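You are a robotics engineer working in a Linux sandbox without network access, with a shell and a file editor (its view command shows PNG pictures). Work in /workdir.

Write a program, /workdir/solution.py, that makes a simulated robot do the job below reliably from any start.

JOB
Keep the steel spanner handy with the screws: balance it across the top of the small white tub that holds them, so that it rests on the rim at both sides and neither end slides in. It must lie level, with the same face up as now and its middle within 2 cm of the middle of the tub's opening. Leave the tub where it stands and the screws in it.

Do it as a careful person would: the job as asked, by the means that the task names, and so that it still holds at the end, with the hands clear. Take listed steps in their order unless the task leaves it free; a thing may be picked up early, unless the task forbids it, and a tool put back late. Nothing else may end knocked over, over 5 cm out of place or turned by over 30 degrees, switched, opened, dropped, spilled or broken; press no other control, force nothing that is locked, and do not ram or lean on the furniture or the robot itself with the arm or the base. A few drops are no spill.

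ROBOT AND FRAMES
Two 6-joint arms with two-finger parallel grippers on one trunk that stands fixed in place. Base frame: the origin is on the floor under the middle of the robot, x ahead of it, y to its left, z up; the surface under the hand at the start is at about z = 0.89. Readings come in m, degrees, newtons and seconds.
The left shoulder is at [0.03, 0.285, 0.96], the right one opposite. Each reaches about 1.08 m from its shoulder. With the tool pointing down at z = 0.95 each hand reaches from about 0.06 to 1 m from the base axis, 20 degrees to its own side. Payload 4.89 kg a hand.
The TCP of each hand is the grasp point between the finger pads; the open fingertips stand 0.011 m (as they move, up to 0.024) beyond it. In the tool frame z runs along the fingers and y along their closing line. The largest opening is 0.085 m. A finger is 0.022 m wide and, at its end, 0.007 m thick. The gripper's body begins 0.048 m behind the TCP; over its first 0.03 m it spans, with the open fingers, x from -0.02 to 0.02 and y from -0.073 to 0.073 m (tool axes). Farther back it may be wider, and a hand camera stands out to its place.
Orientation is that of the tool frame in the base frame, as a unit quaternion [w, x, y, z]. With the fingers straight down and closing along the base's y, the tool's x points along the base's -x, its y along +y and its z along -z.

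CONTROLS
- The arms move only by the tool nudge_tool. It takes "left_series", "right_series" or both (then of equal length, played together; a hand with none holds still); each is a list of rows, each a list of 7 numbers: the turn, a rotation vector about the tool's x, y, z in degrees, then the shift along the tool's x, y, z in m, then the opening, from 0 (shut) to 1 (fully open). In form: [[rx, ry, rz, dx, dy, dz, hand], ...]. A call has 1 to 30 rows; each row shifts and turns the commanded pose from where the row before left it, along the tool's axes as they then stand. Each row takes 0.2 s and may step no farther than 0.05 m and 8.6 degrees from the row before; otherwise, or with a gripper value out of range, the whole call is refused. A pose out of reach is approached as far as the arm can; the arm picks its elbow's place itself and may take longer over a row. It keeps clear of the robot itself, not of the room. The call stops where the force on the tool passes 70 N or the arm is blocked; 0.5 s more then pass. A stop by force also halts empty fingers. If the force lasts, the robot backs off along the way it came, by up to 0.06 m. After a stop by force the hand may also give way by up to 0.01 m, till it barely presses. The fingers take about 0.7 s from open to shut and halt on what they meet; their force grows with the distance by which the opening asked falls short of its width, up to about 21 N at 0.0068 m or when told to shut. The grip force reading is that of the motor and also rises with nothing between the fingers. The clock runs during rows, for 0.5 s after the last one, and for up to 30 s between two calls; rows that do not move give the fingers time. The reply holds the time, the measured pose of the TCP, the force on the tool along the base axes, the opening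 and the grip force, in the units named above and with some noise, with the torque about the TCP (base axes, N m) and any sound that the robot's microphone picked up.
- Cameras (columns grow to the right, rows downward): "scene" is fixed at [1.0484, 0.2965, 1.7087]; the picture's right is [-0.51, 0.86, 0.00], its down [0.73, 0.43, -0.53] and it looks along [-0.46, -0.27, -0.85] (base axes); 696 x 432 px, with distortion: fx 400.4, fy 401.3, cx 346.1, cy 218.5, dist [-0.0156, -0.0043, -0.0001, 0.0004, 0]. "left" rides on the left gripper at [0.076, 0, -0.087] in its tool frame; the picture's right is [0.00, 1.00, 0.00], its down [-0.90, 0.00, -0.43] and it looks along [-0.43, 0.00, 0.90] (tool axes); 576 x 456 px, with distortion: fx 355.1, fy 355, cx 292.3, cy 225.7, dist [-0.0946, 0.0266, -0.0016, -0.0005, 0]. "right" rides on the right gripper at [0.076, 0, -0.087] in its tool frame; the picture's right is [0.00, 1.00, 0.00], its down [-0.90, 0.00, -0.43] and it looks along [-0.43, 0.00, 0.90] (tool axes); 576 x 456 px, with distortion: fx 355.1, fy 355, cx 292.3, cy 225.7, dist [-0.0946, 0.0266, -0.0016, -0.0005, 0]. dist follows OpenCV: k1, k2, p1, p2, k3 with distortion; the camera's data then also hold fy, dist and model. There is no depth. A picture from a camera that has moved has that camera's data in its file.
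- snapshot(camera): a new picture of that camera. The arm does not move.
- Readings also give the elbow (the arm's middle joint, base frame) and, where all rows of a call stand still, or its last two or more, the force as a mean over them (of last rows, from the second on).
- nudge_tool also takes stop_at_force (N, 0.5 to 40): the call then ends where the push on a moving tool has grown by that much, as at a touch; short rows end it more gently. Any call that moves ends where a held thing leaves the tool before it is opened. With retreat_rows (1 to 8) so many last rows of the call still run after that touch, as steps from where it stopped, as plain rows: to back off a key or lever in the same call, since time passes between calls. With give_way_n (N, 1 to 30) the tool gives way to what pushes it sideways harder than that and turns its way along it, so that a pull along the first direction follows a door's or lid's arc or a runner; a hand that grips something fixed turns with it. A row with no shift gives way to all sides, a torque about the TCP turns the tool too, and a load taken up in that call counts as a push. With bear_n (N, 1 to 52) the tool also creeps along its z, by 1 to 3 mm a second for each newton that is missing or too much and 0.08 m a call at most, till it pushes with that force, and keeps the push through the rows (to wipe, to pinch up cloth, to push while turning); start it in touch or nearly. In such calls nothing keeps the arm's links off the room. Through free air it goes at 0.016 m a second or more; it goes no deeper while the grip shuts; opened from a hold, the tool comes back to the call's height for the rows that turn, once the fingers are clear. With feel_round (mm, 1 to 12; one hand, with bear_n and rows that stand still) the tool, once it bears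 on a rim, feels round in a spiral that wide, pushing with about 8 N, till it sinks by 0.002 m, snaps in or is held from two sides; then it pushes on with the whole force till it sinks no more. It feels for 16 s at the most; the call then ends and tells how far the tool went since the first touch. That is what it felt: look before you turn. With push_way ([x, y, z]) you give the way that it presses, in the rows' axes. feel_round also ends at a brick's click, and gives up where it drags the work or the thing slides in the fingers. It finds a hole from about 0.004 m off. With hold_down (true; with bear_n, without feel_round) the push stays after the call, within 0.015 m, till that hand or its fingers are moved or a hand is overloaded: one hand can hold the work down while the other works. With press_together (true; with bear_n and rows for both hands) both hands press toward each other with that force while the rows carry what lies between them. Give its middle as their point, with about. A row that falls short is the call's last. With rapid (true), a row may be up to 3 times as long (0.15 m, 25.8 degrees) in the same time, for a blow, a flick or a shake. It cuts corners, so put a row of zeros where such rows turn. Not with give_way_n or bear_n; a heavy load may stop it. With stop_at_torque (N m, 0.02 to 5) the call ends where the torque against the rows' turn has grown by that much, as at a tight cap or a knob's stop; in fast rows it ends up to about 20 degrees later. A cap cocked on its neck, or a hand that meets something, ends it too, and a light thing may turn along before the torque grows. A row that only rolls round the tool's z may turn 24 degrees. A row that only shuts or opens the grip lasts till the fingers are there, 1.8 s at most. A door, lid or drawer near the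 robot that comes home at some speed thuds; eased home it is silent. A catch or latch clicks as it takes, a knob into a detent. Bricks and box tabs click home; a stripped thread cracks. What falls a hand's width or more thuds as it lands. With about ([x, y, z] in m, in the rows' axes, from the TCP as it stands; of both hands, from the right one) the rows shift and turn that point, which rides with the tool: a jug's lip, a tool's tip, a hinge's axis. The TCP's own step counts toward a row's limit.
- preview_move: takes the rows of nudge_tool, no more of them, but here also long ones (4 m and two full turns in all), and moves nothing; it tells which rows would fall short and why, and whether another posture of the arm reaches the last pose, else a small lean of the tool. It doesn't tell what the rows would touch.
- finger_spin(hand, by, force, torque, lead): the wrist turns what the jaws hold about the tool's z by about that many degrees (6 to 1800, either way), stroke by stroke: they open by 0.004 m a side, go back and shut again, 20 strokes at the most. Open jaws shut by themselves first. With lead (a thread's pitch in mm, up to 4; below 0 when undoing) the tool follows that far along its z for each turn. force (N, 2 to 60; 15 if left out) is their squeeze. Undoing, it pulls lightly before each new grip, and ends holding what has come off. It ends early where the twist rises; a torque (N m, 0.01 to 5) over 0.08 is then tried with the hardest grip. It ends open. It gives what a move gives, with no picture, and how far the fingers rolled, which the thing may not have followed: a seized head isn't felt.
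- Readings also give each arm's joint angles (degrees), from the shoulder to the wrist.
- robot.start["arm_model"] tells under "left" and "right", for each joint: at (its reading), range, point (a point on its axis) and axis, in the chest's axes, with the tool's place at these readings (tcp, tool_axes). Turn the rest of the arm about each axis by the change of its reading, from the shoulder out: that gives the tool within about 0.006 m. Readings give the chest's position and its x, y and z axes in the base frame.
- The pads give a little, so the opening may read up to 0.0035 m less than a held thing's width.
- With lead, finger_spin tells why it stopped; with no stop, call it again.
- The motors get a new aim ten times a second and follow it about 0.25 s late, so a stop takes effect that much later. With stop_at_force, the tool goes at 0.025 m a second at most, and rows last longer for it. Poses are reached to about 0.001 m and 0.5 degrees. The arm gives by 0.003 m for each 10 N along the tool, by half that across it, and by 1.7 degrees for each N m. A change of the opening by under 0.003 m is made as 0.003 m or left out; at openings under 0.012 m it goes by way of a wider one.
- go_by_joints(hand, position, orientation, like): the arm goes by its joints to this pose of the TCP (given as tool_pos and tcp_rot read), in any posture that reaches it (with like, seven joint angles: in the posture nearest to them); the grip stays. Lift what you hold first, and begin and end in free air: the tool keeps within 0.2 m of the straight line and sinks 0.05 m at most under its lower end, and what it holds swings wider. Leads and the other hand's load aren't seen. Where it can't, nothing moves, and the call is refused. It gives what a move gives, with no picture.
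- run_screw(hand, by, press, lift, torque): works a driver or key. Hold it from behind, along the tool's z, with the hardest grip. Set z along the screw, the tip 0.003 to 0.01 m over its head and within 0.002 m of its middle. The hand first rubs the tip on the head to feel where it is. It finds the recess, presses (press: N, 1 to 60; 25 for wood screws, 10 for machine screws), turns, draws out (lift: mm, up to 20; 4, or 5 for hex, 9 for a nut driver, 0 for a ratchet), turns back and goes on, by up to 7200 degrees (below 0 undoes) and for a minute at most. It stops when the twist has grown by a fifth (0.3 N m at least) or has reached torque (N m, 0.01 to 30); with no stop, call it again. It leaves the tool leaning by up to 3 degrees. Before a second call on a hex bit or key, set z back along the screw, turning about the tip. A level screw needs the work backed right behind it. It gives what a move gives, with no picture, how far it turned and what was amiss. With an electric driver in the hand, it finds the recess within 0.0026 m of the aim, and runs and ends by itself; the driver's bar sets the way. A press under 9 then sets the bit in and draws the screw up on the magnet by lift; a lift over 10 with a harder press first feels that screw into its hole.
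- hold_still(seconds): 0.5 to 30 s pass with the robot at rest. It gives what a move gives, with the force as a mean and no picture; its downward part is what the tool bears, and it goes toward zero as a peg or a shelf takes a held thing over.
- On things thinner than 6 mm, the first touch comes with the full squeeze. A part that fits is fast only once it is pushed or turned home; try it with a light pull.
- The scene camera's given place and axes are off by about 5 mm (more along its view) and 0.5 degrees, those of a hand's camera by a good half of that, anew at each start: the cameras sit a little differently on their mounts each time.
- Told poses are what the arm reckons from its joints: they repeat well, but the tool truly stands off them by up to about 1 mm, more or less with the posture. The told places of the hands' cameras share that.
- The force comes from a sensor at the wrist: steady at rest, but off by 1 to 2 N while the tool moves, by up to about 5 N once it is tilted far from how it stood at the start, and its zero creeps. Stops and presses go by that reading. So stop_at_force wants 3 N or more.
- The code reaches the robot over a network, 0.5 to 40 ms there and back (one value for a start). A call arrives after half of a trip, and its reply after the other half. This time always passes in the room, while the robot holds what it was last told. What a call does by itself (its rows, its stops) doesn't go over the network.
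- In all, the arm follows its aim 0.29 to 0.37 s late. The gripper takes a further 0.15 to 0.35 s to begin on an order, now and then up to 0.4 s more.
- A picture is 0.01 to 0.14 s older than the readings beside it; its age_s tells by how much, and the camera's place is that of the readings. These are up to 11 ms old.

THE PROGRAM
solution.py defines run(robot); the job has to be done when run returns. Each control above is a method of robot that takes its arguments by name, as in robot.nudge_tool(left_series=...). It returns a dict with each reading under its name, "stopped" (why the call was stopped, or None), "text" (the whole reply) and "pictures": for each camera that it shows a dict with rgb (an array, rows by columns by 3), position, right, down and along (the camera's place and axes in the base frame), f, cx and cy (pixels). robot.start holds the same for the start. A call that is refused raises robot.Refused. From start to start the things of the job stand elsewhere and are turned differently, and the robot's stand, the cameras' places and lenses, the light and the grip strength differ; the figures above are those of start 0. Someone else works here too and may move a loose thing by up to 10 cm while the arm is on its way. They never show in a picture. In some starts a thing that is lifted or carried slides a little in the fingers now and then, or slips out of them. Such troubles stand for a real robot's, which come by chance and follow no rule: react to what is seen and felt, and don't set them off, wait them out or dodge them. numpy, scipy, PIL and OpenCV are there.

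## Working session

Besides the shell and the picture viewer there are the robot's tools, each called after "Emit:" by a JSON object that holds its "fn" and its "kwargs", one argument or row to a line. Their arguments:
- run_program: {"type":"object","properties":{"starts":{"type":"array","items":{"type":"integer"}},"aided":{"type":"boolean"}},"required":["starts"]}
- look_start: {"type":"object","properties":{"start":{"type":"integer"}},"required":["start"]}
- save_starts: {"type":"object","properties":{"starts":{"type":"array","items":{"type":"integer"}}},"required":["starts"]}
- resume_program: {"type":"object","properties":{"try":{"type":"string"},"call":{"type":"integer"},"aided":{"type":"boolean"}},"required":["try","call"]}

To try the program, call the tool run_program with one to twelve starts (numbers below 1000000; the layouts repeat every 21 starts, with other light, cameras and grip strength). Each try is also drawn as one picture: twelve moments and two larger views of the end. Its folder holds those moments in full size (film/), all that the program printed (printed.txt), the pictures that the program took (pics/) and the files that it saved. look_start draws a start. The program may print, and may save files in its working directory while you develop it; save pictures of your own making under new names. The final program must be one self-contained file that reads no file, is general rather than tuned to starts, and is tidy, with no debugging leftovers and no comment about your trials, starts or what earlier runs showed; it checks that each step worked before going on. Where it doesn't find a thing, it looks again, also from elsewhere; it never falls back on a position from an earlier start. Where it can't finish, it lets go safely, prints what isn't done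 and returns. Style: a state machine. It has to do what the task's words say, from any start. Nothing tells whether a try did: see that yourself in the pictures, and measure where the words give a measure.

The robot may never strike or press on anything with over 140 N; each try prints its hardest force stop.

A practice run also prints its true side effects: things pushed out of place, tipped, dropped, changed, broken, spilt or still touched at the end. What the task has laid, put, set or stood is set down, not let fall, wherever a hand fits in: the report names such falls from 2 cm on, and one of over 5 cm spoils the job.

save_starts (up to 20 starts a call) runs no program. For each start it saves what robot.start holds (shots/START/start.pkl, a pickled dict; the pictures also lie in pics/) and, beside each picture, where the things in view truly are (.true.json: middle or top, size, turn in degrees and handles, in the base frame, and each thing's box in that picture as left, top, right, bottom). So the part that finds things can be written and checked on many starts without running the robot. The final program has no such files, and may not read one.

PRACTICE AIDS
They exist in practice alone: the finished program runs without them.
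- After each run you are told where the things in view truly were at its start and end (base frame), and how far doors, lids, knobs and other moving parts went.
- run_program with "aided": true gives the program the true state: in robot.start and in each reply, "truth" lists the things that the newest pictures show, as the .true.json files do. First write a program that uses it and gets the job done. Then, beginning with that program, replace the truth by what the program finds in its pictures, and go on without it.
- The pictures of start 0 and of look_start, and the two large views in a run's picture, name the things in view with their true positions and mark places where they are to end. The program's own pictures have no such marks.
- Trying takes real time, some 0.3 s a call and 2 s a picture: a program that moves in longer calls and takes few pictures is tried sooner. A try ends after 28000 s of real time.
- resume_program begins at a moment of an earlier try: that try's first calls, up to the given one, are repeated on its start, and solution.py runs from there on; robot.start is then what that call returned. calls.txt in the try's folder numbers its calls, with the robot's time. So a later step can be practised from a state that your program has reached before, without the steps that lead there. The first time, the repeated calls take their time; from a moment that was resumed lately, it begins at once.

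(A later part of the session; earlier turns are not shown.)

```bash
cd /workdir; python3 -c "
import pickle,json
for i in range(20):
    s=pickle.load(open(f'shots/{i}/start.pkl','rb'))
    t=json.load(open(f'shots/{i}/pics/000_scene.true.json'))
    print(i,s['left_tool_pos'],s['right_tool_pos'],s['pictures']['scene']['position'],s['pictures']['scene']['f'],s['pictures']['scene']['rgb'].shape,s['pictures']['left']['f'],s['pictures']['left']['rgb'].shape, s['chest position'])
    print('   ',t)
"
```

```text
0 [0.5311, 0.1787, 1.1743] [0.5161, -0.2177, 1.132] [1.0484 0.2965 1.7087] 400.4 (432, 696, 3) 355.1 (456, 576, 3) [-0.0001, -0.0001, 0.9601]
    {'time_s': 0.0, 'things': [{'name': 'spanner', 'centre': [0.622, -0.147, 0.894], 'size': [0.174, 0.03, 0.009], 'yaw': 90.0, 'tilt': 1, 'foot_top_z': [0.888, 0.899], 'handles': [[0.623, -0.146, 0.894]], 'box': [251, 176, 309, 211]}, {'name': 'screw tub', 'centre': [0.888, 0.108, 0.912], 'size': [0.13, 0.1, 0.045], 'yaw': 49.0, 'tilt': 0, 'foot_top_z': [0.89, 0.935], 'box': [270, 293, 337, 376]}, {'name': 'thumbscrew', 'centre': [0.86, 0.077, 0.902], 'size': [0.013, 0.012, 0.019], 'yaw': 52.0, 'tilt': 0, 'foot_top_z': [0.893, 0.912], 'box': [296, 312, 303, 320]}]}
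1 [0.4941, 0.3453, 1.0904] [0.5406, -0.148, 1.1125] [0.8677 0.9239 1.8237] 574.9 (432, 696, 3) 355.1 (456, 576, 3) [-0.0001, -0.0001, 0.9601]
    {'time_s': 0.0, 'things': [{'name': 'spanner', 'centre': [0.768, 0.012, 0.894], 'size': [0.174, 0.03, 0.009], 'yaw': 90.0, 'tilt': 1, 'foot_top_z': [0.888, 0.899], 'handles': [[0.769, 0.013, 0.894]], 'box': [287, 214, 309, 271]}, {'name': 'screw tub', 'centre': [0.898, 0.172, 0.912], 'size': [0.13, 0.1, 0.045], 'yaw': -167.0, 'tilt': 0, 'foot_top_z': [0.89, 0.935], 'box': [205, 266, 284, 336]}]}
2 [0.6197, 0.3067, 1.1231] [0.5388, -0.1541, 1.1172] [1.0467 0.3487 1.5661] 503.2 (432, 696, 3) 355.1 (456, 576, 3) [0.0001, -0.0002, 0.9601]
    {'time_s': 0.0, 'things': [{'name': 'spanner', 'centre': [0.669, -0.012, 0.894], 'size': [0.174, 0.03, 0.009], 'yaw': 90.0, 'tilt': 1, 'foot_top_z': [0.888, 0.899], 'handles': [[0.67, -0.011, 0.894]], 'box': [217, 232, 306, 281]}, {'name': 'screw tub', 'centre': [0.806, 0.056, 0.912], 'size': [0.13, 0.1, 0.045], 'yaw': 177.0, 'tilt': 0, 'foot_top_z': [0.89, 0.935], 'box': [183, 277, 299, 394]}, {'name': 'thumbscrew', 'centre': [0.766, 0.083, 0.902], 'size': [0.013, 0.012, 0.019], 'yaw': 177.0, 'tilt': 0, 'foot_top_z': [0.893, 0.912], 'box': [271, 317, 281, 329]}, {'name': 'thumbscrew', 'centre': [0.792, 0.084, 0.902], 'size': [0.013, 0.012, 0.019], 'yaw': 177.0, 'tilt': 0, 'foot_top_z': [0.893, 0.912], 'box': [261, 332, 271, 343]}, {'name': 'laptop', 'centre': [0.87, 0.45, 0.899], 'size': [0.39, 0.26, 0.018], 'yaw': -93.0, 'tilt': 0, 'foot_top_z': [0.89, 0.908], 'box': [346, 356, 557, 440]}, {'name': 'thumbscrew', 'centre': [0.822, 0.082, 0.902], 'size': [0.013, 0.012, 0.019], 'yaw': 175.0, 'tilt': 0, 'foot_top_z': [0.893, 0.912], 'box': [248, 347, 258, 360]}, {'name': 'thumbscrew', 'centre':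 [0.847, 0.08, 0.902], 'size': [0.013, 0.012, 0.019], 'yaw': 175.0, 'tilt': 0, 'foot_top_z': [0.893, 0.912], 'box': [237, 361, 247, 374]}, {'name': 'first pine bench laptop power button', 'centre': [0.956, 0.27, 0.909], 'handles': [[0.956, 0.27, 0.91]], 'moves': 'slides', 'axis': [0.0, 0.0, -1.0], 'now': -0.0, 'shut_open': [0.0, 0.002]}, {'name': 'thumbscrew', 'centre': [0.848, 0.053, 0.902], 'size': [0.013, 0.012, 0.019], 'yaw': -180.0, 'tilt': 0, 'foot_top_z': [0.893, 0.912], 'box': [221, 354, 231, 366]}, {'name': 'first pine bench laptop lid', 'centre': [1.038, 0.441, 1.032], 'handles': [[1.077, 0.439, 1.151]], 'moves': 'turns', 'axis': [0.05, 1.0, 0.0], 'pivot': [0.997, 0.443, 0.911], 'now': 108.0, 'shut_open': [0.0, 130.0]}]}
3 [0.6454, 0.413, 1.1295] [0.5568, -0.2109, 1.0825] [1.0231 0.4396 1.6506] 438.2 (432, 696, 3) 355.1 (456, 576, 3) [-0.0001, 0.0, 0.9601]
    {'time_s': 0.0, 'things': [{'name': 'spanner', 'centre': [0.651, -0.034, 0.894], 'size': [0.174, 0.03, 0.009], 'yaw': 90.0, 'tilt': 1, 'foot_top_z': [0.888, 0.899], 'handles': [[0.652, -0.033, 0.894]], 'box': [230, 195, 294, 237]}, {'name': 'screw tub', 'centre': [0.86, 0.148, 0.912], 'size': [0.13, 0.1, 0.045], 'yaw': 116.0, 'tilt': 0, 'foot_top_z': [0.89, 0.935], 'box': [212, 298, 303, 372]}, {'name': 'laptop', 'centre': [0.87, 0.45, 0.899], 'size': [0.39, 0.26, 0.018], 'yaw': -93.0, 'tilt': 0, 'foot_top_z': [0.89, 0.908], 'box': [257, 315, 536, 442]}, {'name': 'laptop memory module', 'centre': [0.67, 0.7, 0.892], 'size': [0.068, 0.031, 0.004], 'yaw': 20.0, 'tilt': 0, 'foot_top_z': [0.89, 0.894], 'box': [588, 407, 611, 441]}, {'name': 'thumbscrew', 'centre': [0.865, 0.196, 0.902], 'size': [0.013, 0.012, 0.019], 'yaw': 116.0, 'tilt': 0, 'foot_top_z': [0.893, 0.912], 'box': [276, 349, 284, 359]}, {'name':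 'first pine bench laptop lid', 'centre': [1.038, 0.441, 1.032], 'handles': [[1.077, 0.439, 1.151]], 'moves': 'turns', 'axis': [0.05, 1.0, 0.0], 'pivot': [0.997, 0.443, 0.911], 'now': 108.0, 'shut_open': [0.0, 130.0], 'box': [218, 433, 265, 442]}, {'name': 'thumbscrew', 'centre': [0.878, 0.173, 0.902], 'size': [0.013, 0.012, 0.019], 'yaw': 115.0, 'tilt': 0, 'foot_top_z': [0.893, 0.912], 'box': [261, 348, 269, 358]}, {'name': 'first pine bench laptop power button', 'centre': [0.956, 0.27, 0.909], 'handles': [[0.956, 0.27, 0.91]], 'moves': 'slides', 'axis': [0.0, 0.0, -1.0], 'now': -0.0, 'shut_open': [0.0, 0.002], 'box': [273, 419, 284, 431]}, {'name': 'thumbscrew', 'centre': [0.89, 0.146, 0.902], 'size': [0.013, 0.012, 0.019], 'yaw': 114.0, 'tilt': 0, 'foot_top_z': [0.893, 0.912], 'box': [244, 345, 253, 354]}, {'name': 'thumbscrew', 'centre': [0.878, 0.11, 0.902], 'size': [0.013, 0.012, 0.019], 'yaw': 119.0, 'tilt': 0, 'foot_top_z': [0.893, 0.912], 'box': [234, 328, 243, 337]}, {'name': 'thumbscrew', 'centre': [0.901, 0.123, 0.902], 'size': [0.013, 0.012, 0.019], 'yaw': 114.0, 'tilt': 0, 'foot_top_z': [0.893, 0.912], 'box': [231, 342, 239, 352]}]}
4 [0.6107, 0.3423, 1.1076] [0.5378, -0.1576, 1.1719] [ 0.8323 -0.4752  1.5731] 473.5 (432, 696, 3) 355.1 (456, 576, 3) [0.0, 0.0001, 0.96]
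    {'time_s': 0.0, 'things': [{'name': 'spanner', 'centre': [0.754, -0.131, 0.894], 'size': [0.174, 0.03, 0.009], 'yaw': 90.0, 'tilt': 1, 'foot_top_z': [0.888, 0.899], 'handles': [[0.755, -0.13, 0.894]], 'box': [343, 296, 384, 394]}, {'name': 'screw tub', 'centre': [0.849, 0.18, 0.912], 'size': [0.13, 0.1, 0.045], 'yaw': 45.0, 'tilt': 0, 'foot_top_z': [0.89, 0.935], 'box': [412, 174, 502, 245]}, {'name': 'laptop', 'centre': [0.82, 0.5, 0.899], 'size': [0.39, 0.26, 0.018], 'yaw': -93.0, 'tilt': 0, 'foot_top_z': [0.89, 0.908], 'box': [388, 63, 526, 183]}, {'name': 'thumbscrew', 'centre': [0.818, 0.151, 0.902], 'size': [0.013, 0.012, 0.019], 'yaw': 48.0, 'tilt': 0, 'foot_top_z': [0.893, 0.912], 'box': [435, 214, 440, 221]}, {'name': 'first pine bench laptop power button', 'centre': [0.906, 0.32, 0.909], 'handles': [[0.906, 0.32, 0.91]], 'moves': 'slides', 'axis': [0.0, 0.0, -1.0], 'now': -0.0, 'shut_open': [0.0, 0.002], 'box': [489, 165, 495, 171]}, {'name': 'thumbscrew', 'centre': [0.857, 0.151, 0.902], 'size': [0.013, 0.012, 0.019], 'yaw': 42.0, 'tilt': 0, 'foot_top_z': [0.893, 0.912], 'box': [453, 219, 459, 225]}, {'name': 'thumbscrew', 'centre': [0.879, 0.171, 0.902], 'size': [0.013, 0.012, 0.019], 'yaw': 44.0, 'tilt': 0, 'foot_top_z': [0.893, 0.912]}, {'name': 'thumbscrew', 'centre': [0.896, 0.191, 0.902], 'size': [0.013, 0.012, 0.019], 'yaw': 45.0, 'tilt': 0, 'foot_top_z': [0.893, 0.912], 'box': [476, 209, 483, 215]}, {'name': 'first pine bench laptop lid', 'centre': [0.988, 0.491, 1.032], 'handles': [[1.027, 0.489, 1.151]], 'moves': 'turns', 'axis': [0.05, 1.0, 0.0], 'pivot': [0.947, 0.493, 0.911], 'now': 108.0, 'shut_open': [0.0, 130.0], 'box': [506, -3, 599, 177]}]}
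5 [0.5334, 0.1744, 1.1599] [0.4789, -0.2918, 1.1644] [ 0.8059 -0.5408  1.6412] 574.9 (432, 696, 3) 355.1 (456, 576, 3) [0.0001, -0.0001, 0.9597]
    {'time_s': 0.0, 'things': [{'name': 'spanner', 'centre': [0.582, -0.096, 0.894], 'size': [0.174, 0.03, 0.009], 'yaw': 90.0, 'tilt': 1, 'foot_top_z': [0.888, 0.899], 'handles': [[0.583, -0.095, 0.894]], 'box': [287, 283, 342, 375]}, {'name': 'screw tub', 'centre': [0.865, 0.008, 0.912], 'size': [0.13, 0.1, 0.045], 'yaw': 2.0, 'tilt': 0, 'foot_top_z': [0.89, 0.935], 'box': [464, 275, 567, 368]}, {'name': 'thumbscrew', 'centre': [0.823, 0.008, 0.902], 'size': [0.013, 0.012, 0.019], 'yaw': 4.0, 'tilt': 0, 'foot_top_z': [0.893, 0.912], 'box': [481, 311, 491, 323]}, {'name': 'thumbscrew', 'centre': [0.826, -0.019, 0.902], 'size': [0.013, 0.012, 0.019], 'yaw': 0.0, 'tilt': 0, 'foot_top_z': [0.893, 0.912], 'box': [481, 325, 489, 330]}]}
6 [0.5266, 0.1908, 1.1293] [0.6128, -0.2145, 1.0799] [0.8287 0.567  1.4845] 574.9 (432, 696, 3) 355.1 (456, 576, 3) [0.0001, -0.0, 0.9602]
    {'time_s': 0.0, 'things': [{'name': 'spanner', 'centre': [0.695, -0.077, 0.894], 'size': [0.174, 0.03, 0.009], 'yaw': 90.0, 'tilt': 1, 'foot_top_z': [0.888, 0.899], 'handles': [[0.696, -0.076, 0.894]], 'box': [312, 226, 350, 304]}, {'name': 'screw tub', 'centre': [0.882, 0.02, 0.912], 'size': [0.13, 0.1, 0.045], 'yaw': 170.0, 'tilt': 0, 'foot_top_z': [0.89, 0.935], 'box': [147, 281, 260, 365]}, {'name': 'thumbscrew', 'centre': [0.872, 0.05, 0.902], 'size': [0.013, 0.012, 0.019], 'yaw': 169.0, 'tilt': 0, 'foot_top_z': [0.893, 0.912]}, {'name': 'thumbscrew', 'centre': [0.923, 0.012, 0.902], 'size': [0.013, 0.012, 0.019], 'yaw': 173.0, 'tilt': 0, 'foot_top_z': [0.893, 0.912], 'box': [172, 322, 183, 336]}, {'name': 'thumbscrew', 'centre': [0.901, 0.044, 0.902], 'size':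 [0.013, 0.012, 0.019], 'yaw': 167.0, 'tilt': 0, 'foot_top_z': [0.893, 0.912]}, {'name': 'thumbscrew', 'centre': [0.926, 0.038, 0.902], 'size': [0.013, 0.012, 0.019], 'yaw': 168.0, 'tilt': 0, 'foot_top_z': [0.893, 0.912]}]}
7 [0.5356, 0.1654, 1.1322] [0.6224, -0.3642, 1.1406] [1.0373 0.4777 1.4193] 508.0 (432, 696, 3) 355.1 (456, 576, 3) [-0.0002, -0.0002, 0.9601]
    {'time_s': 0.0, 'things': [{'name': 'spanner', 'centre': [0.706, -0.243, 0.894], 'size': [0.174, 0.03, 0.009], 'yaw': 90.0, 'tilt': 1, 'foot_top_z': [0.888, 0.899], 'handles': [[0.707, -0.242, 0.894]], 'box': [200, 192, 256, 239]}, {'name': 'screw tub', 'centre': [0.794, 0.082, 0.912], 'size': [0.13, 0.1, 0.045], 'yaw': 100.0, 'tilt': 0, 'foot_top_z': [0.89, 0.935], 'box': [226, 281, 351, 396]}, {'name': 'thumbscrew', 'centre': [0.812, 0.127, 0.902], 'size': [0.013, 0.012, 0.019], 'yaw': 100.0, 'tilt': 0, 'foot_top_z': [0.893, 0.912], 'box': [294, 361, 304, 369]}, {'name': 'thumbscrew', 'centre': [0.818, 0.101, 0.902], 'size': [0.013, 0.012, 0.019], 'yaw': 99.0, 'tilt': 0, 'foot_top_z': [0.893, 0.912], 'box': [278, 351, 288, 362]}, {'name': 'thumbscrew', 'centre': [0.8, 0.04, 0.902], 'size': [0.013, 0.012, 0.019], 'yaw': 103.0, 'tilt': 0, 'foot_top_z': [0.893, 0.912], 'box': [264, 317, 274, 331]}, {'name': 'thumbscrew', 'centre': [0.823, 0.072, 0.902], 'size': [0.013, 0.012, 0.019], 'yaw': 98.0, 'tilt': 0, 'foot_top_z': [0.893, 0.912], 'box': [262, 339, 273, 352]}, {'name': 'thumbscrew', 'centre': [0.826, 0.047, 0.902], 'size': [0.013, 0.012, 0.019], 'yaw': 98.0, 'tilt': 0, 'foot_top_z': [0.893, 0.912], 'box': [250, 330, 261, 342]}]}
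8 [0.489, 0.2728, 1.1715] [0.5215, -0.2055, 1.1804] [ 0.8179 -0.3979  1.6146] 508.0 (432, 696, 3) 355.1 (456, 576, 3) [0.0001, 0.0002, 0.96]
    {'time_s': 0.0, 'things': [{'name': 'spanner', 'centre': [0.616, -0.092, 0.894], 'size': [0.174, 0.03, 0.009], 'yaw': 90.0, 'tilt': 1, 'foot_top_z': [0.888, 0.899], 'handles': [[0.617, -0.091, 0.894]], 'box': [295, 305, 362, 398]}, {'name': 'screw tub', 'centre': [0.665, 0.179, 0.912], 'size': [0.13, 0.1, 0.045], 'yaw': 46.0, 'tilt': 0, 'foot_top_z': [0.89, 0.935], 'box': [387, 201, 478, 273]}, {'name': 'thumbscrew', 'centre': [0.635, 0.15, 0.902], 'size': [0.013, 0.012, 0.019], 'yaw': 49.0, 'tilt': 0, 'foot_top_z': [0.893, 0.912], 'box': [404, 241, 412, 250]}, {'name': 'thumbscrew', 'centre': [0.656, 0.132, 0.902], 'size': [0.013, 0.012, 0.019], 'yaw': 44.0, 'tilt': 0, 'foot_top_z': [0.893, 0.912], 'box': [411, 251, 418, 256]}, {'name': 'thumbscrew', 'centre': [0.674, 0.15, 0.902], 'size': [0.013, 0.012, 0.019], 'yaw': 43.0, 'tilt': 0, 'foot_top_z': [0.893, 0.912]}, {'name': 'thumbscrew', 'centre': [0.695, 0.171, 0.902], 'size': [0.013, 0.012, 0.019], 'yaw': 45.0, 'tilt': 0, 'foot_top_z': [0.893, 0.912]}, {'name': 'thumbscrew', 'centre': [0.712, 0.191, 0.902], 'size': [0.013, 0.012, 0.019], 'yaw': 46.0, 'tilt': 0, 'foot_top_z': [0.893, 0.912], 'box': [453, 241, 460, 246]}]}
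9 [0.5193, 0.2108, 1.1687] [0.5998, -0.2897, 1.1031] [ 0.9609 -0.5271  1.6071] 521.7 (432, 696, 3) 355.1 (456, 576, 3) [0.0001, 0.0, 0.96]
    {'time_s': 0.0, 'things': [{'name': 'spanner', 'centre': [0.773, -0.136, 0.894], 'size': [0.174, 0.03, 0.009], 'yaw': 90.0, 'tilt': 1, 'foot_top_z': [0.888, 0.899], 'handles': [[0.774, -0.135, 0.894]], 'box': [332, 304, 393, 393]}, {'name': 'screw tub', 'centre': [0.842, 0.134, 0.912], 'size': [0.13, 0.1, 0.045], 'yaw': 100.0, 'tilt': 0, 'foot_top_z': [0.89, 0.935], 'box': [430, 204, 500, 283]}, {'name': 'thumbscrew', 'centre': [0.86, 0.179, 0.902], 'size': [0.013, 0.012, 0.019], 'yaw': 100.0, 'tilt': 0, 'foot_top_z': [0.893, 0.912], 'box': [478, 228, 485, 239]}, {'name': 'thumbscrew', 'centre': [0.849, 0.092, 0.902], 'size': [0.013, 0.012, 0.019], 'yaw': 103.0, 'tilt': 0, 'foot_top_z': [0.893, 0.912]}, {'name': 'thumbscrew', 'centre': [0.866, 0.153, 0.902], 'size': [0.013, 0.012, 0.019], 'yaw': 100.0, 'tilt': 0, 'foot_top_z': [0.893, 0.912], 'box': [476, 239, 485, 249]}]}
10 [0.5551, 0.3229, 1.1602] [0.5774, -0.2164, 1.1011] [1.0498 0.5118 1.5853] 544.7 (432, 696, 3) 355.1 (456, 576, 3) [0.0001, 0.0002, 0.9601]
    {'time_s': 0.0, 'things': [{'name': 'spanner', 'centre': [0.797, -0.046, 0.894], 'size': [0.174, 0.03, 0.009], 'yaw': 90.0, 'tilt': 1, 'foot_top_z': [0.888, 0.899], 'handles': [[0.798, -0.045, 0.894]], 'box': [182, 224, 252, 288]}, {'name': 'screw tub', 'centre': [0.818, 0.139, 0.912], 'size': [0.13, 0.1, 0.045], 'yaw': 67.0, 'tilt': 0, 'foot_top_z': [0.89, 0.935], 'box': [229, 271, 325, 381]}, {'name': 'thumbscrew', 'centre': [0.801, 0.1, 0.902], 'size': [0.013, 0.012, 0.019], 'yaw': 70.0, 'tilt': 0, 'foot_top_z': [0.893, 0.912], 'box': [265, 300, 274, 312]}, {'name': 'laptop', 'centre': [0.87, 0.45, 0.899], 'size': [0.39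, 0.26, 0.018], 'yaw': -93.0, 'tilt': 0, 'foot_top_z': [0.89, 0.908], 'box': [261, 342, 491, 440]}, {'name': 'thumbscrew', 'centre': [0.857, 0.168, 0.902], 'size': [0.013, 0.012, 0.019], 'yaw': 68.0, 'tilt': 0, 'foot_top_z': [0.893, 0.912], 'box': [265, 352, 274, 360]}, {'name': 'thumbscrew', 'centre': [0.849, 0.142, 0.902], 'size': [0.013, 0.012, 0.019], 'yaw': 67.0, 'tilt': 0, 'foot_top_z': [0.893, 0.912], 'box': [257, 337, 267, 349]}, {'name': 'thumbscrew', 'centre': [0.837, 0.115, 0.902], 'size': [0.013, 0.012, 0.019], 'yaw': 65.0, 'tilt': 0, 'foot_top_z': [0.893, 0.912], 'box': [252, 321, 262, 333]}, {'name': 'thumbscrew', 'centre': [0.826, 0.092, 0.902], 'size': [0.013, 0.012, 0.019], 'yaw': 65.0, 'tilt': 0, 'foot_top_z': [0.893, 0.912], 'box': [248, 307, 257, 319]}]}
11 [0.6325, 0.3366, 1.0962] [0.5245, -0.1994, 1.1002] [0.9231 0.5929 1.6036] 574.9 (432, 696, 3) 355.1 (456, 576, 3) [0.0001, 0.0001, 0.9599]
    {'time_s': 0.0, 'things': [{'name': 'spanner', 'centre': [0.729, -0.018, 0.894], 'size': [0.174, 0.03, 0.009], 'yaw': 90.0, 'tilt': 1, 'foot_top_z': [0.888, 0.899], 'handles': [[0.73, -0.017, 0.894]], 'box': [294, 205, 340, 283]}, {'name': 'screw tub', 'centre': [0.916, 0.137, 0.912], 'size': [0.13, 0.1, 0.045], 'yaw': -178.0, 'tilt': 0, 'foot_top_z': [0.89, 0.935], 'box': [166, 296, 283, 404]}, {'name': 'thumbscrew', 'centre': [0.873, 0.161, 0.902], 'size': [0.013, 0.012, 0.019], 'yaw': -178.0, 'tilt': 0, 'foot_top_z': [0.893, 0.912], 'box': [255, 351, 265, 359]}, {'name': 'laptop', 'centre': [0.92, 0.45, 0.899], 'size': [0.39, 0.26, 0.018], 'yaw': -93.0, 'tilt': 0, 'foot_top_z': [0.89, 0.908], 'box': [206, 396, 367, 440]}, {'name': 'thumbscrew', 'centre': [0.9, 0.164, 0.902], 'size': [0.013, 0.012, 0.019], 'yaw': -178.0, 'tilt': 0, 'foot_top_z': [0.893, 0.912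], 'box': [237, 359, 246, 365]}, {'name': 'thumbscrew', 'centre': [0.93, 0.164, 0.902], 'size': [0.013, 0.012, 0.019], 'yaw': 180.0, 'tilt': 0, 'foot_top_z': [0.893, 0.912], 'box': [215, 366, 225, 373]}, {'name': 'thumbscrew', 'centre': [0.955, 0.164, 0.902], 'size': [0.013, 0.012, 0.019], 'yaw': -180.0, 'tilt': 0, 'foot_top_z': [0.893, 0.912], 'box': [196, 373, 207, 381]}, {'name': 'first pine bench laptop power button', 'centre': [1.006, 0.27, 0.909], 'handles': [[1.006, 0.27, 0.91]], 'moves': 'slides', 'axis': [0.0, 0.0, -1.0], 'now': -0.0, 'shut_open': [0.0, 0.002]}, {'name': 'thumbscrew', 'centre': [0.958, 0.138, 0.902], 'size': [0.013, 0.012, 0.019], 'yaw': -175.0, 'tilt': 0, 'foot_top_z': [0.893, 0.912], 'box': [191, 357, 201, 370]}]}
12 [0.5472, 0.237, 1.0944] [0.5521, -0.2384, 1.0894] [0.9822 0.7994 1.788 ] 574.9 (432, 696, 3) 355.1 (456, 576, 3) [-0.0002, 0.0002, 0.96]
    {'time_s': 0.0, 'things': [{'name': 'spanner', 'centre': [0.869, -0.151, 0.894], 'size': [0.174, 0.03, 0.009], 'yaw': 90.0, 'tilt': 1, 'foot_top_z': [0.888, 0.899], 'handles': [[0.87, -0.15, 0.894]], 'box': [234, 197, 261, 252]}, {'name': 'screw tub', 'centre': [0.889, 0.068, 0.912], 'size': [0.13, 0.1, 0.045], 'yaw': -65.0, 'tilt': 0, 'foot_top_z': [0.89, 0.935], 'box': [218, 254, 303, 334]}, {'name': 'thumbscrew', 'centre': [0.849, 0.093, 0.902], 'size': [0.013, 0.012, 0.019], 'yaw': -67.0, 'tilt': 0, 'foot_top_z': [0.893, 0.912], 'box': [282, 296, 287, 302]}, {'name': 'thumbscrew', 'centre': [0.859, 0.07, 0.902], 'size': [0.013, 0.012, 0.019], 'yaw': -67.0, 'tilt': 0, 'foot_top_z': [0.893, 0.912], 'box': [274, 288, 280, 298]}, {'name': 'thumbscrew', 'centre': [0.87, 0.043, 0.902], 'size': [0.013, 0.012, 0.019], 'yaw': -66.0, 'tilt': 0, 'foot_top_z': [0.893, 0.912], 'box': [264, 280, 271, 290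]}, {'name': 'laptop', 'centre': [0.87, 0.45, 0.899], 'size': [0.39, 0.26, 0.018], 'yaw': -93.0, 'tilt': 0, 'foot_top_z': [0.89, 0.908], 'box': [232, 351, 412, 440]}, {'name': 'thumbscrew', 'centre': [0.884, 0.02, 0.902], 'size': [0.013, 0.012, 0.019], 'yaw': -65.0, 'tilt': 0, 'foot_top_z': [0.893, 0.912], 'box': [255, 273, 261, 283]}, {'name': 'first pine bench laptop power button', 'centre': [0.956, 0.27, 0.909], 'handles': [[0.956, 0.27, 0.91]], 'moves': 'slides', 'axis': [0.0, 0.0, -1.0], 'now': -0.0, 'shut_open': [0.0, 0.002], 'box': [249, 388, 257, 397]}]}
13 [0.5081, 0.2372, 1.163] [0.5312, -0.1784, 1.1399] [ 1.0141 -0.2174  1.6155] 574.9 (432, 696, 3) 355.1 (456, 576, 3) [0.0001, 0.0, 0.96]
    {'time_s': 0.0, 'things': [{'name': 'spanner', 'centre': [0.654, 0.015, 0.894], 'size': [0.174, 0.03, 0.009], 'yaw': 90.0, 'tilt': 1, 'foot_top_z': [0.888, 0.899], 'handles': [[0.655, 0.016, 0.894]], 'box': [302, 304, 408, 368]}, {'name': 'screw tub', 'centre': [0.759, 0.122, 0.912], 'size': [0.13, 0.1, 0.045], 'yaw': 72.0, 'tilt': 0, 'foot_top_z': [0.89, 0.935], 'box': [406, 303, 524, 400]}, {'name': 'thumbscrew', 'centre': [0.745, 0.082, 0.902], 'size': [0.013, 0.012, 0.019], 'yaw': 74.0, 'tilt': 0, 'foot_top_z': [0.893, 0.912], 'box': [427, 354, 437, 367]}, {'name': 'thumbscrew', 'centre': [0.796, 0.153, 0.902], 'size': [0.013, 0.012, 0.019], 'yaw': 72.0, 'tilt': 0, 'foot_top_z': [0.893, 0.912], 'box': [490, 359, 501, 370]}, {'name': 'thumbscrew', 'centre': [0.79, 0.127, 0.902], 'size': [0.013, 0.012, 0.019], 'yaw': 71.0, 'tilt': 0, 'foot_top_z': [0.893, 0.912], 'box': [472, 365, 484, 374]}, {'name': 'thumbscrew', 'centre': [0.78, 0.1, 0.902], 'size': [0.013, 0.012, 0.019], 'yaw': 69.0, 'tilt': 0, 'foot_top_z': [0.893, 0.912], 'box': [452, 368, 463, 378]}, {'name': 'thumbscrew',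 'centre': [0.771, 0.076, 0.902], 'size': [0.013, 0.012, 0.019], 'yaw': 70.0, 'tilt': 0, 'foot_top_z': [0.893, 0.912], 'box': [434, 371, 445, 382]}]}
14 [0.5163, 0.2169, 1.184] [0.5021, -0.2486, 1.0802] [ 1.0413 -0.5077  1.4314] 574.9 (432, 696, 3) 355.1 (456, 576, 3) [0.0001, -0.0001, 0.9599]
    {'time_s': 0.0, 'things': [{'name': 'spanner', 'centre': [0.635, -0.028, 0.894], 'size': [0.174, 0.03, 0.009], 'yaw': 90.0, 'tilt': 1, 'foot_top_z': [0.888, 0.899], 'handles': [[0.636, -0.027, 0.894]], 'box': [295, 303, 384, 370]}, {'name': 'screw tub', 'centre': [0.814, 0.008, 0.912], 'size': [0.13, 0.1, 0.045], 'yaw': -21.0, 'tilt': 0, 'foot_top_z': [0.89, 0.935], 'box': [406, 316, 538, 436]}, {'name': 'thumbscrew', 'centre': [0.768, -0.002, 0.902], 'size': [0.013, 0.012, 0.019], 'yaw': -23.0, 'tilt': 0, 'foot_top_z': [0.893, 0.912], 'box': [429, 358, 437, 367]}, {'name': 'thumbscrew', 'centre': [0.791, -0.012, 0.902], 'size': [0.013, 0.012, 0.019], 'yaw': -23.0, 'tilt': 0, 'foot_top_z': [0.893, 0.912], 'box': [441, 370, 449, 379]}, {'name': 'thumbscrew', 'centre': [0.775, 0.024, 0.902], 'size': [0.013, 0.012, 0.019], 'yaw': -18.0, 'tilt': 0, 'foot_top_z': [0.893, 0.912], 'box': [442, 350, 453, 365]}, {'name': 'thumbscrew', 'centre': [0.818, -0.023, 0.902], 'size': [0.013, 0.012, 0.019], 'yaw': -21.0, 'tilt': 0, 'foot_top_z': [0.893, 0.912], 'box': [455, 387, 463, 395]}, {'name': 'thumbscrew', 'centre': [0.844, -0.03, 0.902], 'size': [0.013, 0.012, 0.019], 'yaw': -20.0, 'tilt': 0, 'foot_top_z': [0.893, 0.912], 'box': [469, 400, 477, 406]}]}
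15 [0.5511, 0.0999, 1.1113] [0.5397, -0.3218, 1.0748] [ 0.951  -0.455   1.6091] 574.9 (432, 696, 3) 355.1 (456, 576, 3) [0.0, 0.0003, 0.96]
    {'time_s': 0.0, 'things': [{'name': 'spanner', 'centre': [0.598, -0.224, 0.894], 'size': [0.174, 0.03, 0.009], 'yaw': 90.0, 'tilt': 1, 'foot_top_z': [0.888, 0.899], 'handles': [[0.599, -0.223, 0.894]], 'box': [219, 283, 316, 369]}, {'name': 'screw tub', 'centre': [0.784, -0.066, 0.912], 'size': [0.13, 0.1, 0.045], 'yaw': 19.0, 'tilt': 0, 'foot_top_z': [0.89, 0.935], 'box': [387, 272, 503, 380]}, {'name': 'thumbscrew', 'centre': [0.744, -0.079, 0.902], 'size': [0.013, 0.012, 0.019], 'yaw': 22.0, 'tilt': 0, 'foot_top_z': [0.893, 0.912], 'box': [410, 312, 419, 324]}, {'name': 'thumbscrew', 'centre': [0.755, -0.103, 0.902], 'size': [0.013, 0.012, 0.019], 'yaw': 17.0, 'tilt': 0, 'foot_top_z': [0.893, 0.912], 'box': [406, 328, 415, 336]}, {'name': 'thumbscrew', 'centre': [0.779, -0.096, 0.902], 'size': [0.013, 0.012, 0.019], 'yaw': 17.0, 'tilt': 0, 'foot_top_z': [0.893, 0.912], 'box': [423, 334, 432, 343]}, {'name': 'thumbscrew', 'centre': [0.807, -0.087, 0.902], 'size': [0.013, 0.012, 0.019], 'yaw': 18.0, 'tilt': 0, 'foot_top_z': [0.893, 0.912], 'box': [443, 343, 453, 351]}, {'name': 'thumbscrew', 'centre': [0.832, -0.076, 0.902], 'size': [0.013, 0.012, 0.019], 'yaw': 19.0, 'tilt': 0, 'foot_top_z': [0.893, 0.912], 'box': [462, 349, 472, 358]}, {'name': 'first pine bench laptop power button', 'centre': [0.906, 0.22, 0.909], 'handles': [[0.906, 0.22, 0.91]], 'moves': 'slides', 'axis': [0.0, 0.0, -1.0], 'now': -0.0, 'shut_open': [0.0, 0.002], 'box': [615, 247, 626, 256]}]}
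16 [0.5477, 0.1189, 1.1514] [0.5484, -0.2743, 1.1503] [1.0259 0.3114 1.5803] 489.1 (432, 696, 3) 355.1 (456, 576, 3) [0.0, 0.0001, 0.9599]
    {'time_s': 0.0, 'things': [{'name': 'spanner', 'centre': [0.754, -0.158, 0.894], 'size': [0.174, 0.03, 0.009], 'yaw': 90.0, 'tilt': 1, 'foot_top_z': [0.888, 0.899], 'handles': [[0.755, -0.157, 0.894]], 'box': [222, 227, 292, 288]}, {'name': 'screw tub', 'centre': [0.878, -0.047, 0.912], 'size': [0.13, 0.1, 0.045], 'yaw': -96.0, 'tilt': 0, 'foot_top_z': [0.89, 0.935], 'box': [183, 283, 290, 395]}, {'name': 'thumbscrew', 'centre': [0.857, -0.005, 0.902], 'size': [0.013, 0.012, 0.019], 'yaw': -98.0, 'tilt': 0, 'foot_top_z': [0.893, 0.912], 'box': [262, 343, 271, 354]}, {'name': 'thumbscrew', 'centre': [0.853, -0.03, 0.902], 'size': [0.013, 0.012, 0.019], 'yaw': -99.0, 'tilt': 0, 'foot_top_z': [0.893, 0.912], 'box': [253, 331, 262, 343]}, {'name': 'thumbscrew', 'centre': [0.849, -0.059, 0.902], 'size': [0.013, 0.012, 0.019], 'yaw': -97.0, 'tilt': 0, 'foot_top_z': [0.893, 0.912], 'box': [243, 318, 252, 329]}, {'name': 'thumbscrew', 'centre': [0.848, -0.086, 0.902], 'size': [0.013, 0.012, 0.019], 'yaw': -96.0, 'tilt': 0, 'foot_top_z': [0.893, 0.912], 'box': [233, 307, 242, 319]}, {'name': 'thumbscrew', 'centre': [0.883, -0.005, 0.902], 'size': [0.013, 0.012, 0.019], 'yaw': -93.0, 'tilt': 0, 'foot_top_z': [0.893, 0.912], 'box': [248, 355, 257, 365]}]}
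17 [0.4695, 0.0673, 1.1801] [0.6262, -0.4187, 1.1294] [0.9361 0.4876 1.4249] 574.9 (432, 696, 3) 355.1 (456, 576, 3) [0.0, -0.0001, 0.9599]
    {'time_s': 0.0, 'things': [{'name': 'spanner', 'centre': [0.784, -0.26, 0.894], 'size': [0.174, 0.03, 0.009], 'yaw': 90.0, 'tilt': 1, 'foot_top_z': [0.888, 0.899], 'handles': [[0.785, -0.259, 0.894]], 'box': [189, 224, 234, 287]}, {'name': 'screw tub', 'centre': [0.838, -0.079, 0.912], 'size': [0.13, 0.1, 0.045], 'yaw': 166.0, 'tilt': 0, 'foot_top_z': [0.89, 0.935], 'box': [150, 282, 262, 375]}]}
18 [0.4921, 0.2682, 1.0888] [0.5303, -0.1812, 1.1852] [0.8494 0.4741 1.5576] 497.5 (432, 696, 3) 355.1 (456, 576, 3) [0.0001, -0.0, 0.96]
    {'time_s': 0.0, 'things': [{'name': 'spanner', 'centre': [0.656, -0.09, 0.894], 'size': [0.174, 0.03, 0.009], 'yaw': 90.0, 'tilt': 1, 'foot_top_z': [0.888, 0.899], 'handles': [[0.657, -0.089, 0.894]], 'box': [217, 210, 273, 276]}, {'name': 'screw tub', 'centre': [0.698, 0.099, 0.912], 'size': [0.13, 0.1, 0.045], 'yaw': 164.0, 'tilt': 0, 'foot_top_z': [0.89, 0.935], 'box': [225, 277, 330, 374]}, {'name': 'thumbscrew', 'centre': [0.665, 0.135, 0.902], 'size': [0.013, 0.012, 0.019], 'yaw': 164.0, 'tilt': 0, 'foot_top_z': [0.893, 0.912], 'box': [305, 328, 314, 335]}, {'name': 'thumbscrew', 'centre': [0.691, 0.129, 0.902], 'size': [0.013, 0.012, 0.019], 'yaw': 164.0, 'tilt': 0, 'foot_top_z': [0.893, 0.912], 'box': [288, 334, 297, 341]}, {'name': 'thumbscrew', 'centre': [0.719, 0.121, 0.902], 'size': [0.013, 0.012, 0.019], 'yaw': 162.0, 'tilt': 0, 'foot_top_z': [0.893, 0.912], 'box': [269, 340, 278, 347]}, {'name': 'thumbscrew', 'centre': [0.743, 0.113, 0.902], 'size': [0.013, 0.012, 0.019], 'yaw': 162.0, 'tilt': 0, 'foot_top_z': [0.893, 0.912], 'box': [252, 345, 261, 353]}, {'name': 'thumbscrew', 'centre':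 [0.738, 0.087, 0.902], 'size': [0.013, 0.012, 0.019], 'yaw': 167.0, 'tilt': 0, 'foot_top_z': [0.893, 0.912], 'box': [246, 330, 256, 343]}, {'name': 'laptop', 'centre': [0.82, 0.5, 0.899], 'size': [0.39, 0.26, 0.018], 'yaw': -93.0, 'tilt': 0, 'foot_top_z': [0.89, 0.908]}]}
19 [0.6119, 0.3275, 1.1241] [0.5348, -0.1675, 1.1824] [ 0.9023 -0.6357  1.4209] 536.8 (432, 696, 3) 355.1 (456, 576, 3) [0.0, -0.0, 0.96]
    {'time_s': 0.0, 'things': [{'name': 'spanner', 'centre': [0.835, -0.136, 0.894], 'size': [0.174, 0.03, 0.009], 'yaw': 90.0, 'tilt': 1, 'foot_top_z': [0.888, 0.899], 'handles': [[0.836, -0.135, 0.894]], 'box': [383, 293, 424, 388]}, {'name': 'screw tub', 'centre': [0.928, 0.152, 0.912], 'size': [0.13, 0.1, 0.045], 'yaw': 117.0, 'tilt': 0, 'foot_top_z': [0.89, 0.935], 'box': [450, 186, 540, 255]}, {'name': 'thumbscrew', 'centre': [0.932, 0.201, 0.902], 'size': [0.013, 0.012, 0.019], 'yaw': 117.0, 'tilt': 0, 'foot_top_z': [0.893, 0.912], 'box': [491, 205, 499, 216]}, {'name': 'laptop', 'centre': [0.92, 0.5, 0.899], 'size': [0.39, 0.26, 0.018], 'yaw': -93.0, 'tilt': 0, 'foot_top_z': [0.89, 0.908], 'box': [423, 98, 561, 195]}, {'name': 'thumbscrew', 'centre': [0.946, 0.178, 0.902], 'size': [0.013, 0.012, 0.019], 'yaw': 116.0, 'tilt': 0, 'foot_top_z': [0.893, 0.912], 'box': [498, 212, 507, 224]}, {'name': 'first pine bench laptop power button', 'centre': [1.006, 0.32, 0.909], 'handles': [[1.006, 0.32, 0.91]], 'moves': 'slides', 'axis': [0.0, 0.0, -1.0], 'now': -0.0, 'shut_open': [0.0, 0.002], 'box': [537, 178, 542, 183]}, {'name': 'thumbscrew', 'centre': [0.958, 0.151, 0.902], 'size': [0.013, 0.012, 0.019], 'yaw': 115.0, 'tilt': 0, 'foot_top_z': [0.893, 0.912], 'box': [506, 222, 514, 229]}]}
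```

```bash
cd /workdir; mkdir -p dev; cat > dev/mont.py <<'E'
import pickle,numpy as np,cv2,sys
def mont(ims,cols):
    h=max(i.shape[0] for i in ims);w=max(i.shape[1] for i in ims)
    rows=(len(ims)+cols-1)//cols
    o=np.zeros((rows*h,cols*w,3),np.uint8)
    for k,i in enumerate(ims):
        if i.ndim==2: i=np.dstack([i]*3)
        o[k//cols*h:k//cols*h+i.shape[0],k%cols*w:k%cols*w+i.shape[1]]=i
    return o
if __name__=='__main__':
    for cam in ['scene','right']:
      for b in range(0,20,9):
        ims=[]
        for i in range(b,min(b+9,20)):
            s=pickle.load(open(f'shots/{i}/start.pkl','rb'))
            im=s['pictures'][cam]['rgb'][...,::-1].copy()
            cv2.putText(im,str(i),(5,25),0,0.8,(0,255,255),2)
            ims.append(im)
        cv2.imwrite(f'dev/m_{cam}{b}.png',mont(ims,3))
E
python3 dev/mont.py
```

```text
(no output)
```

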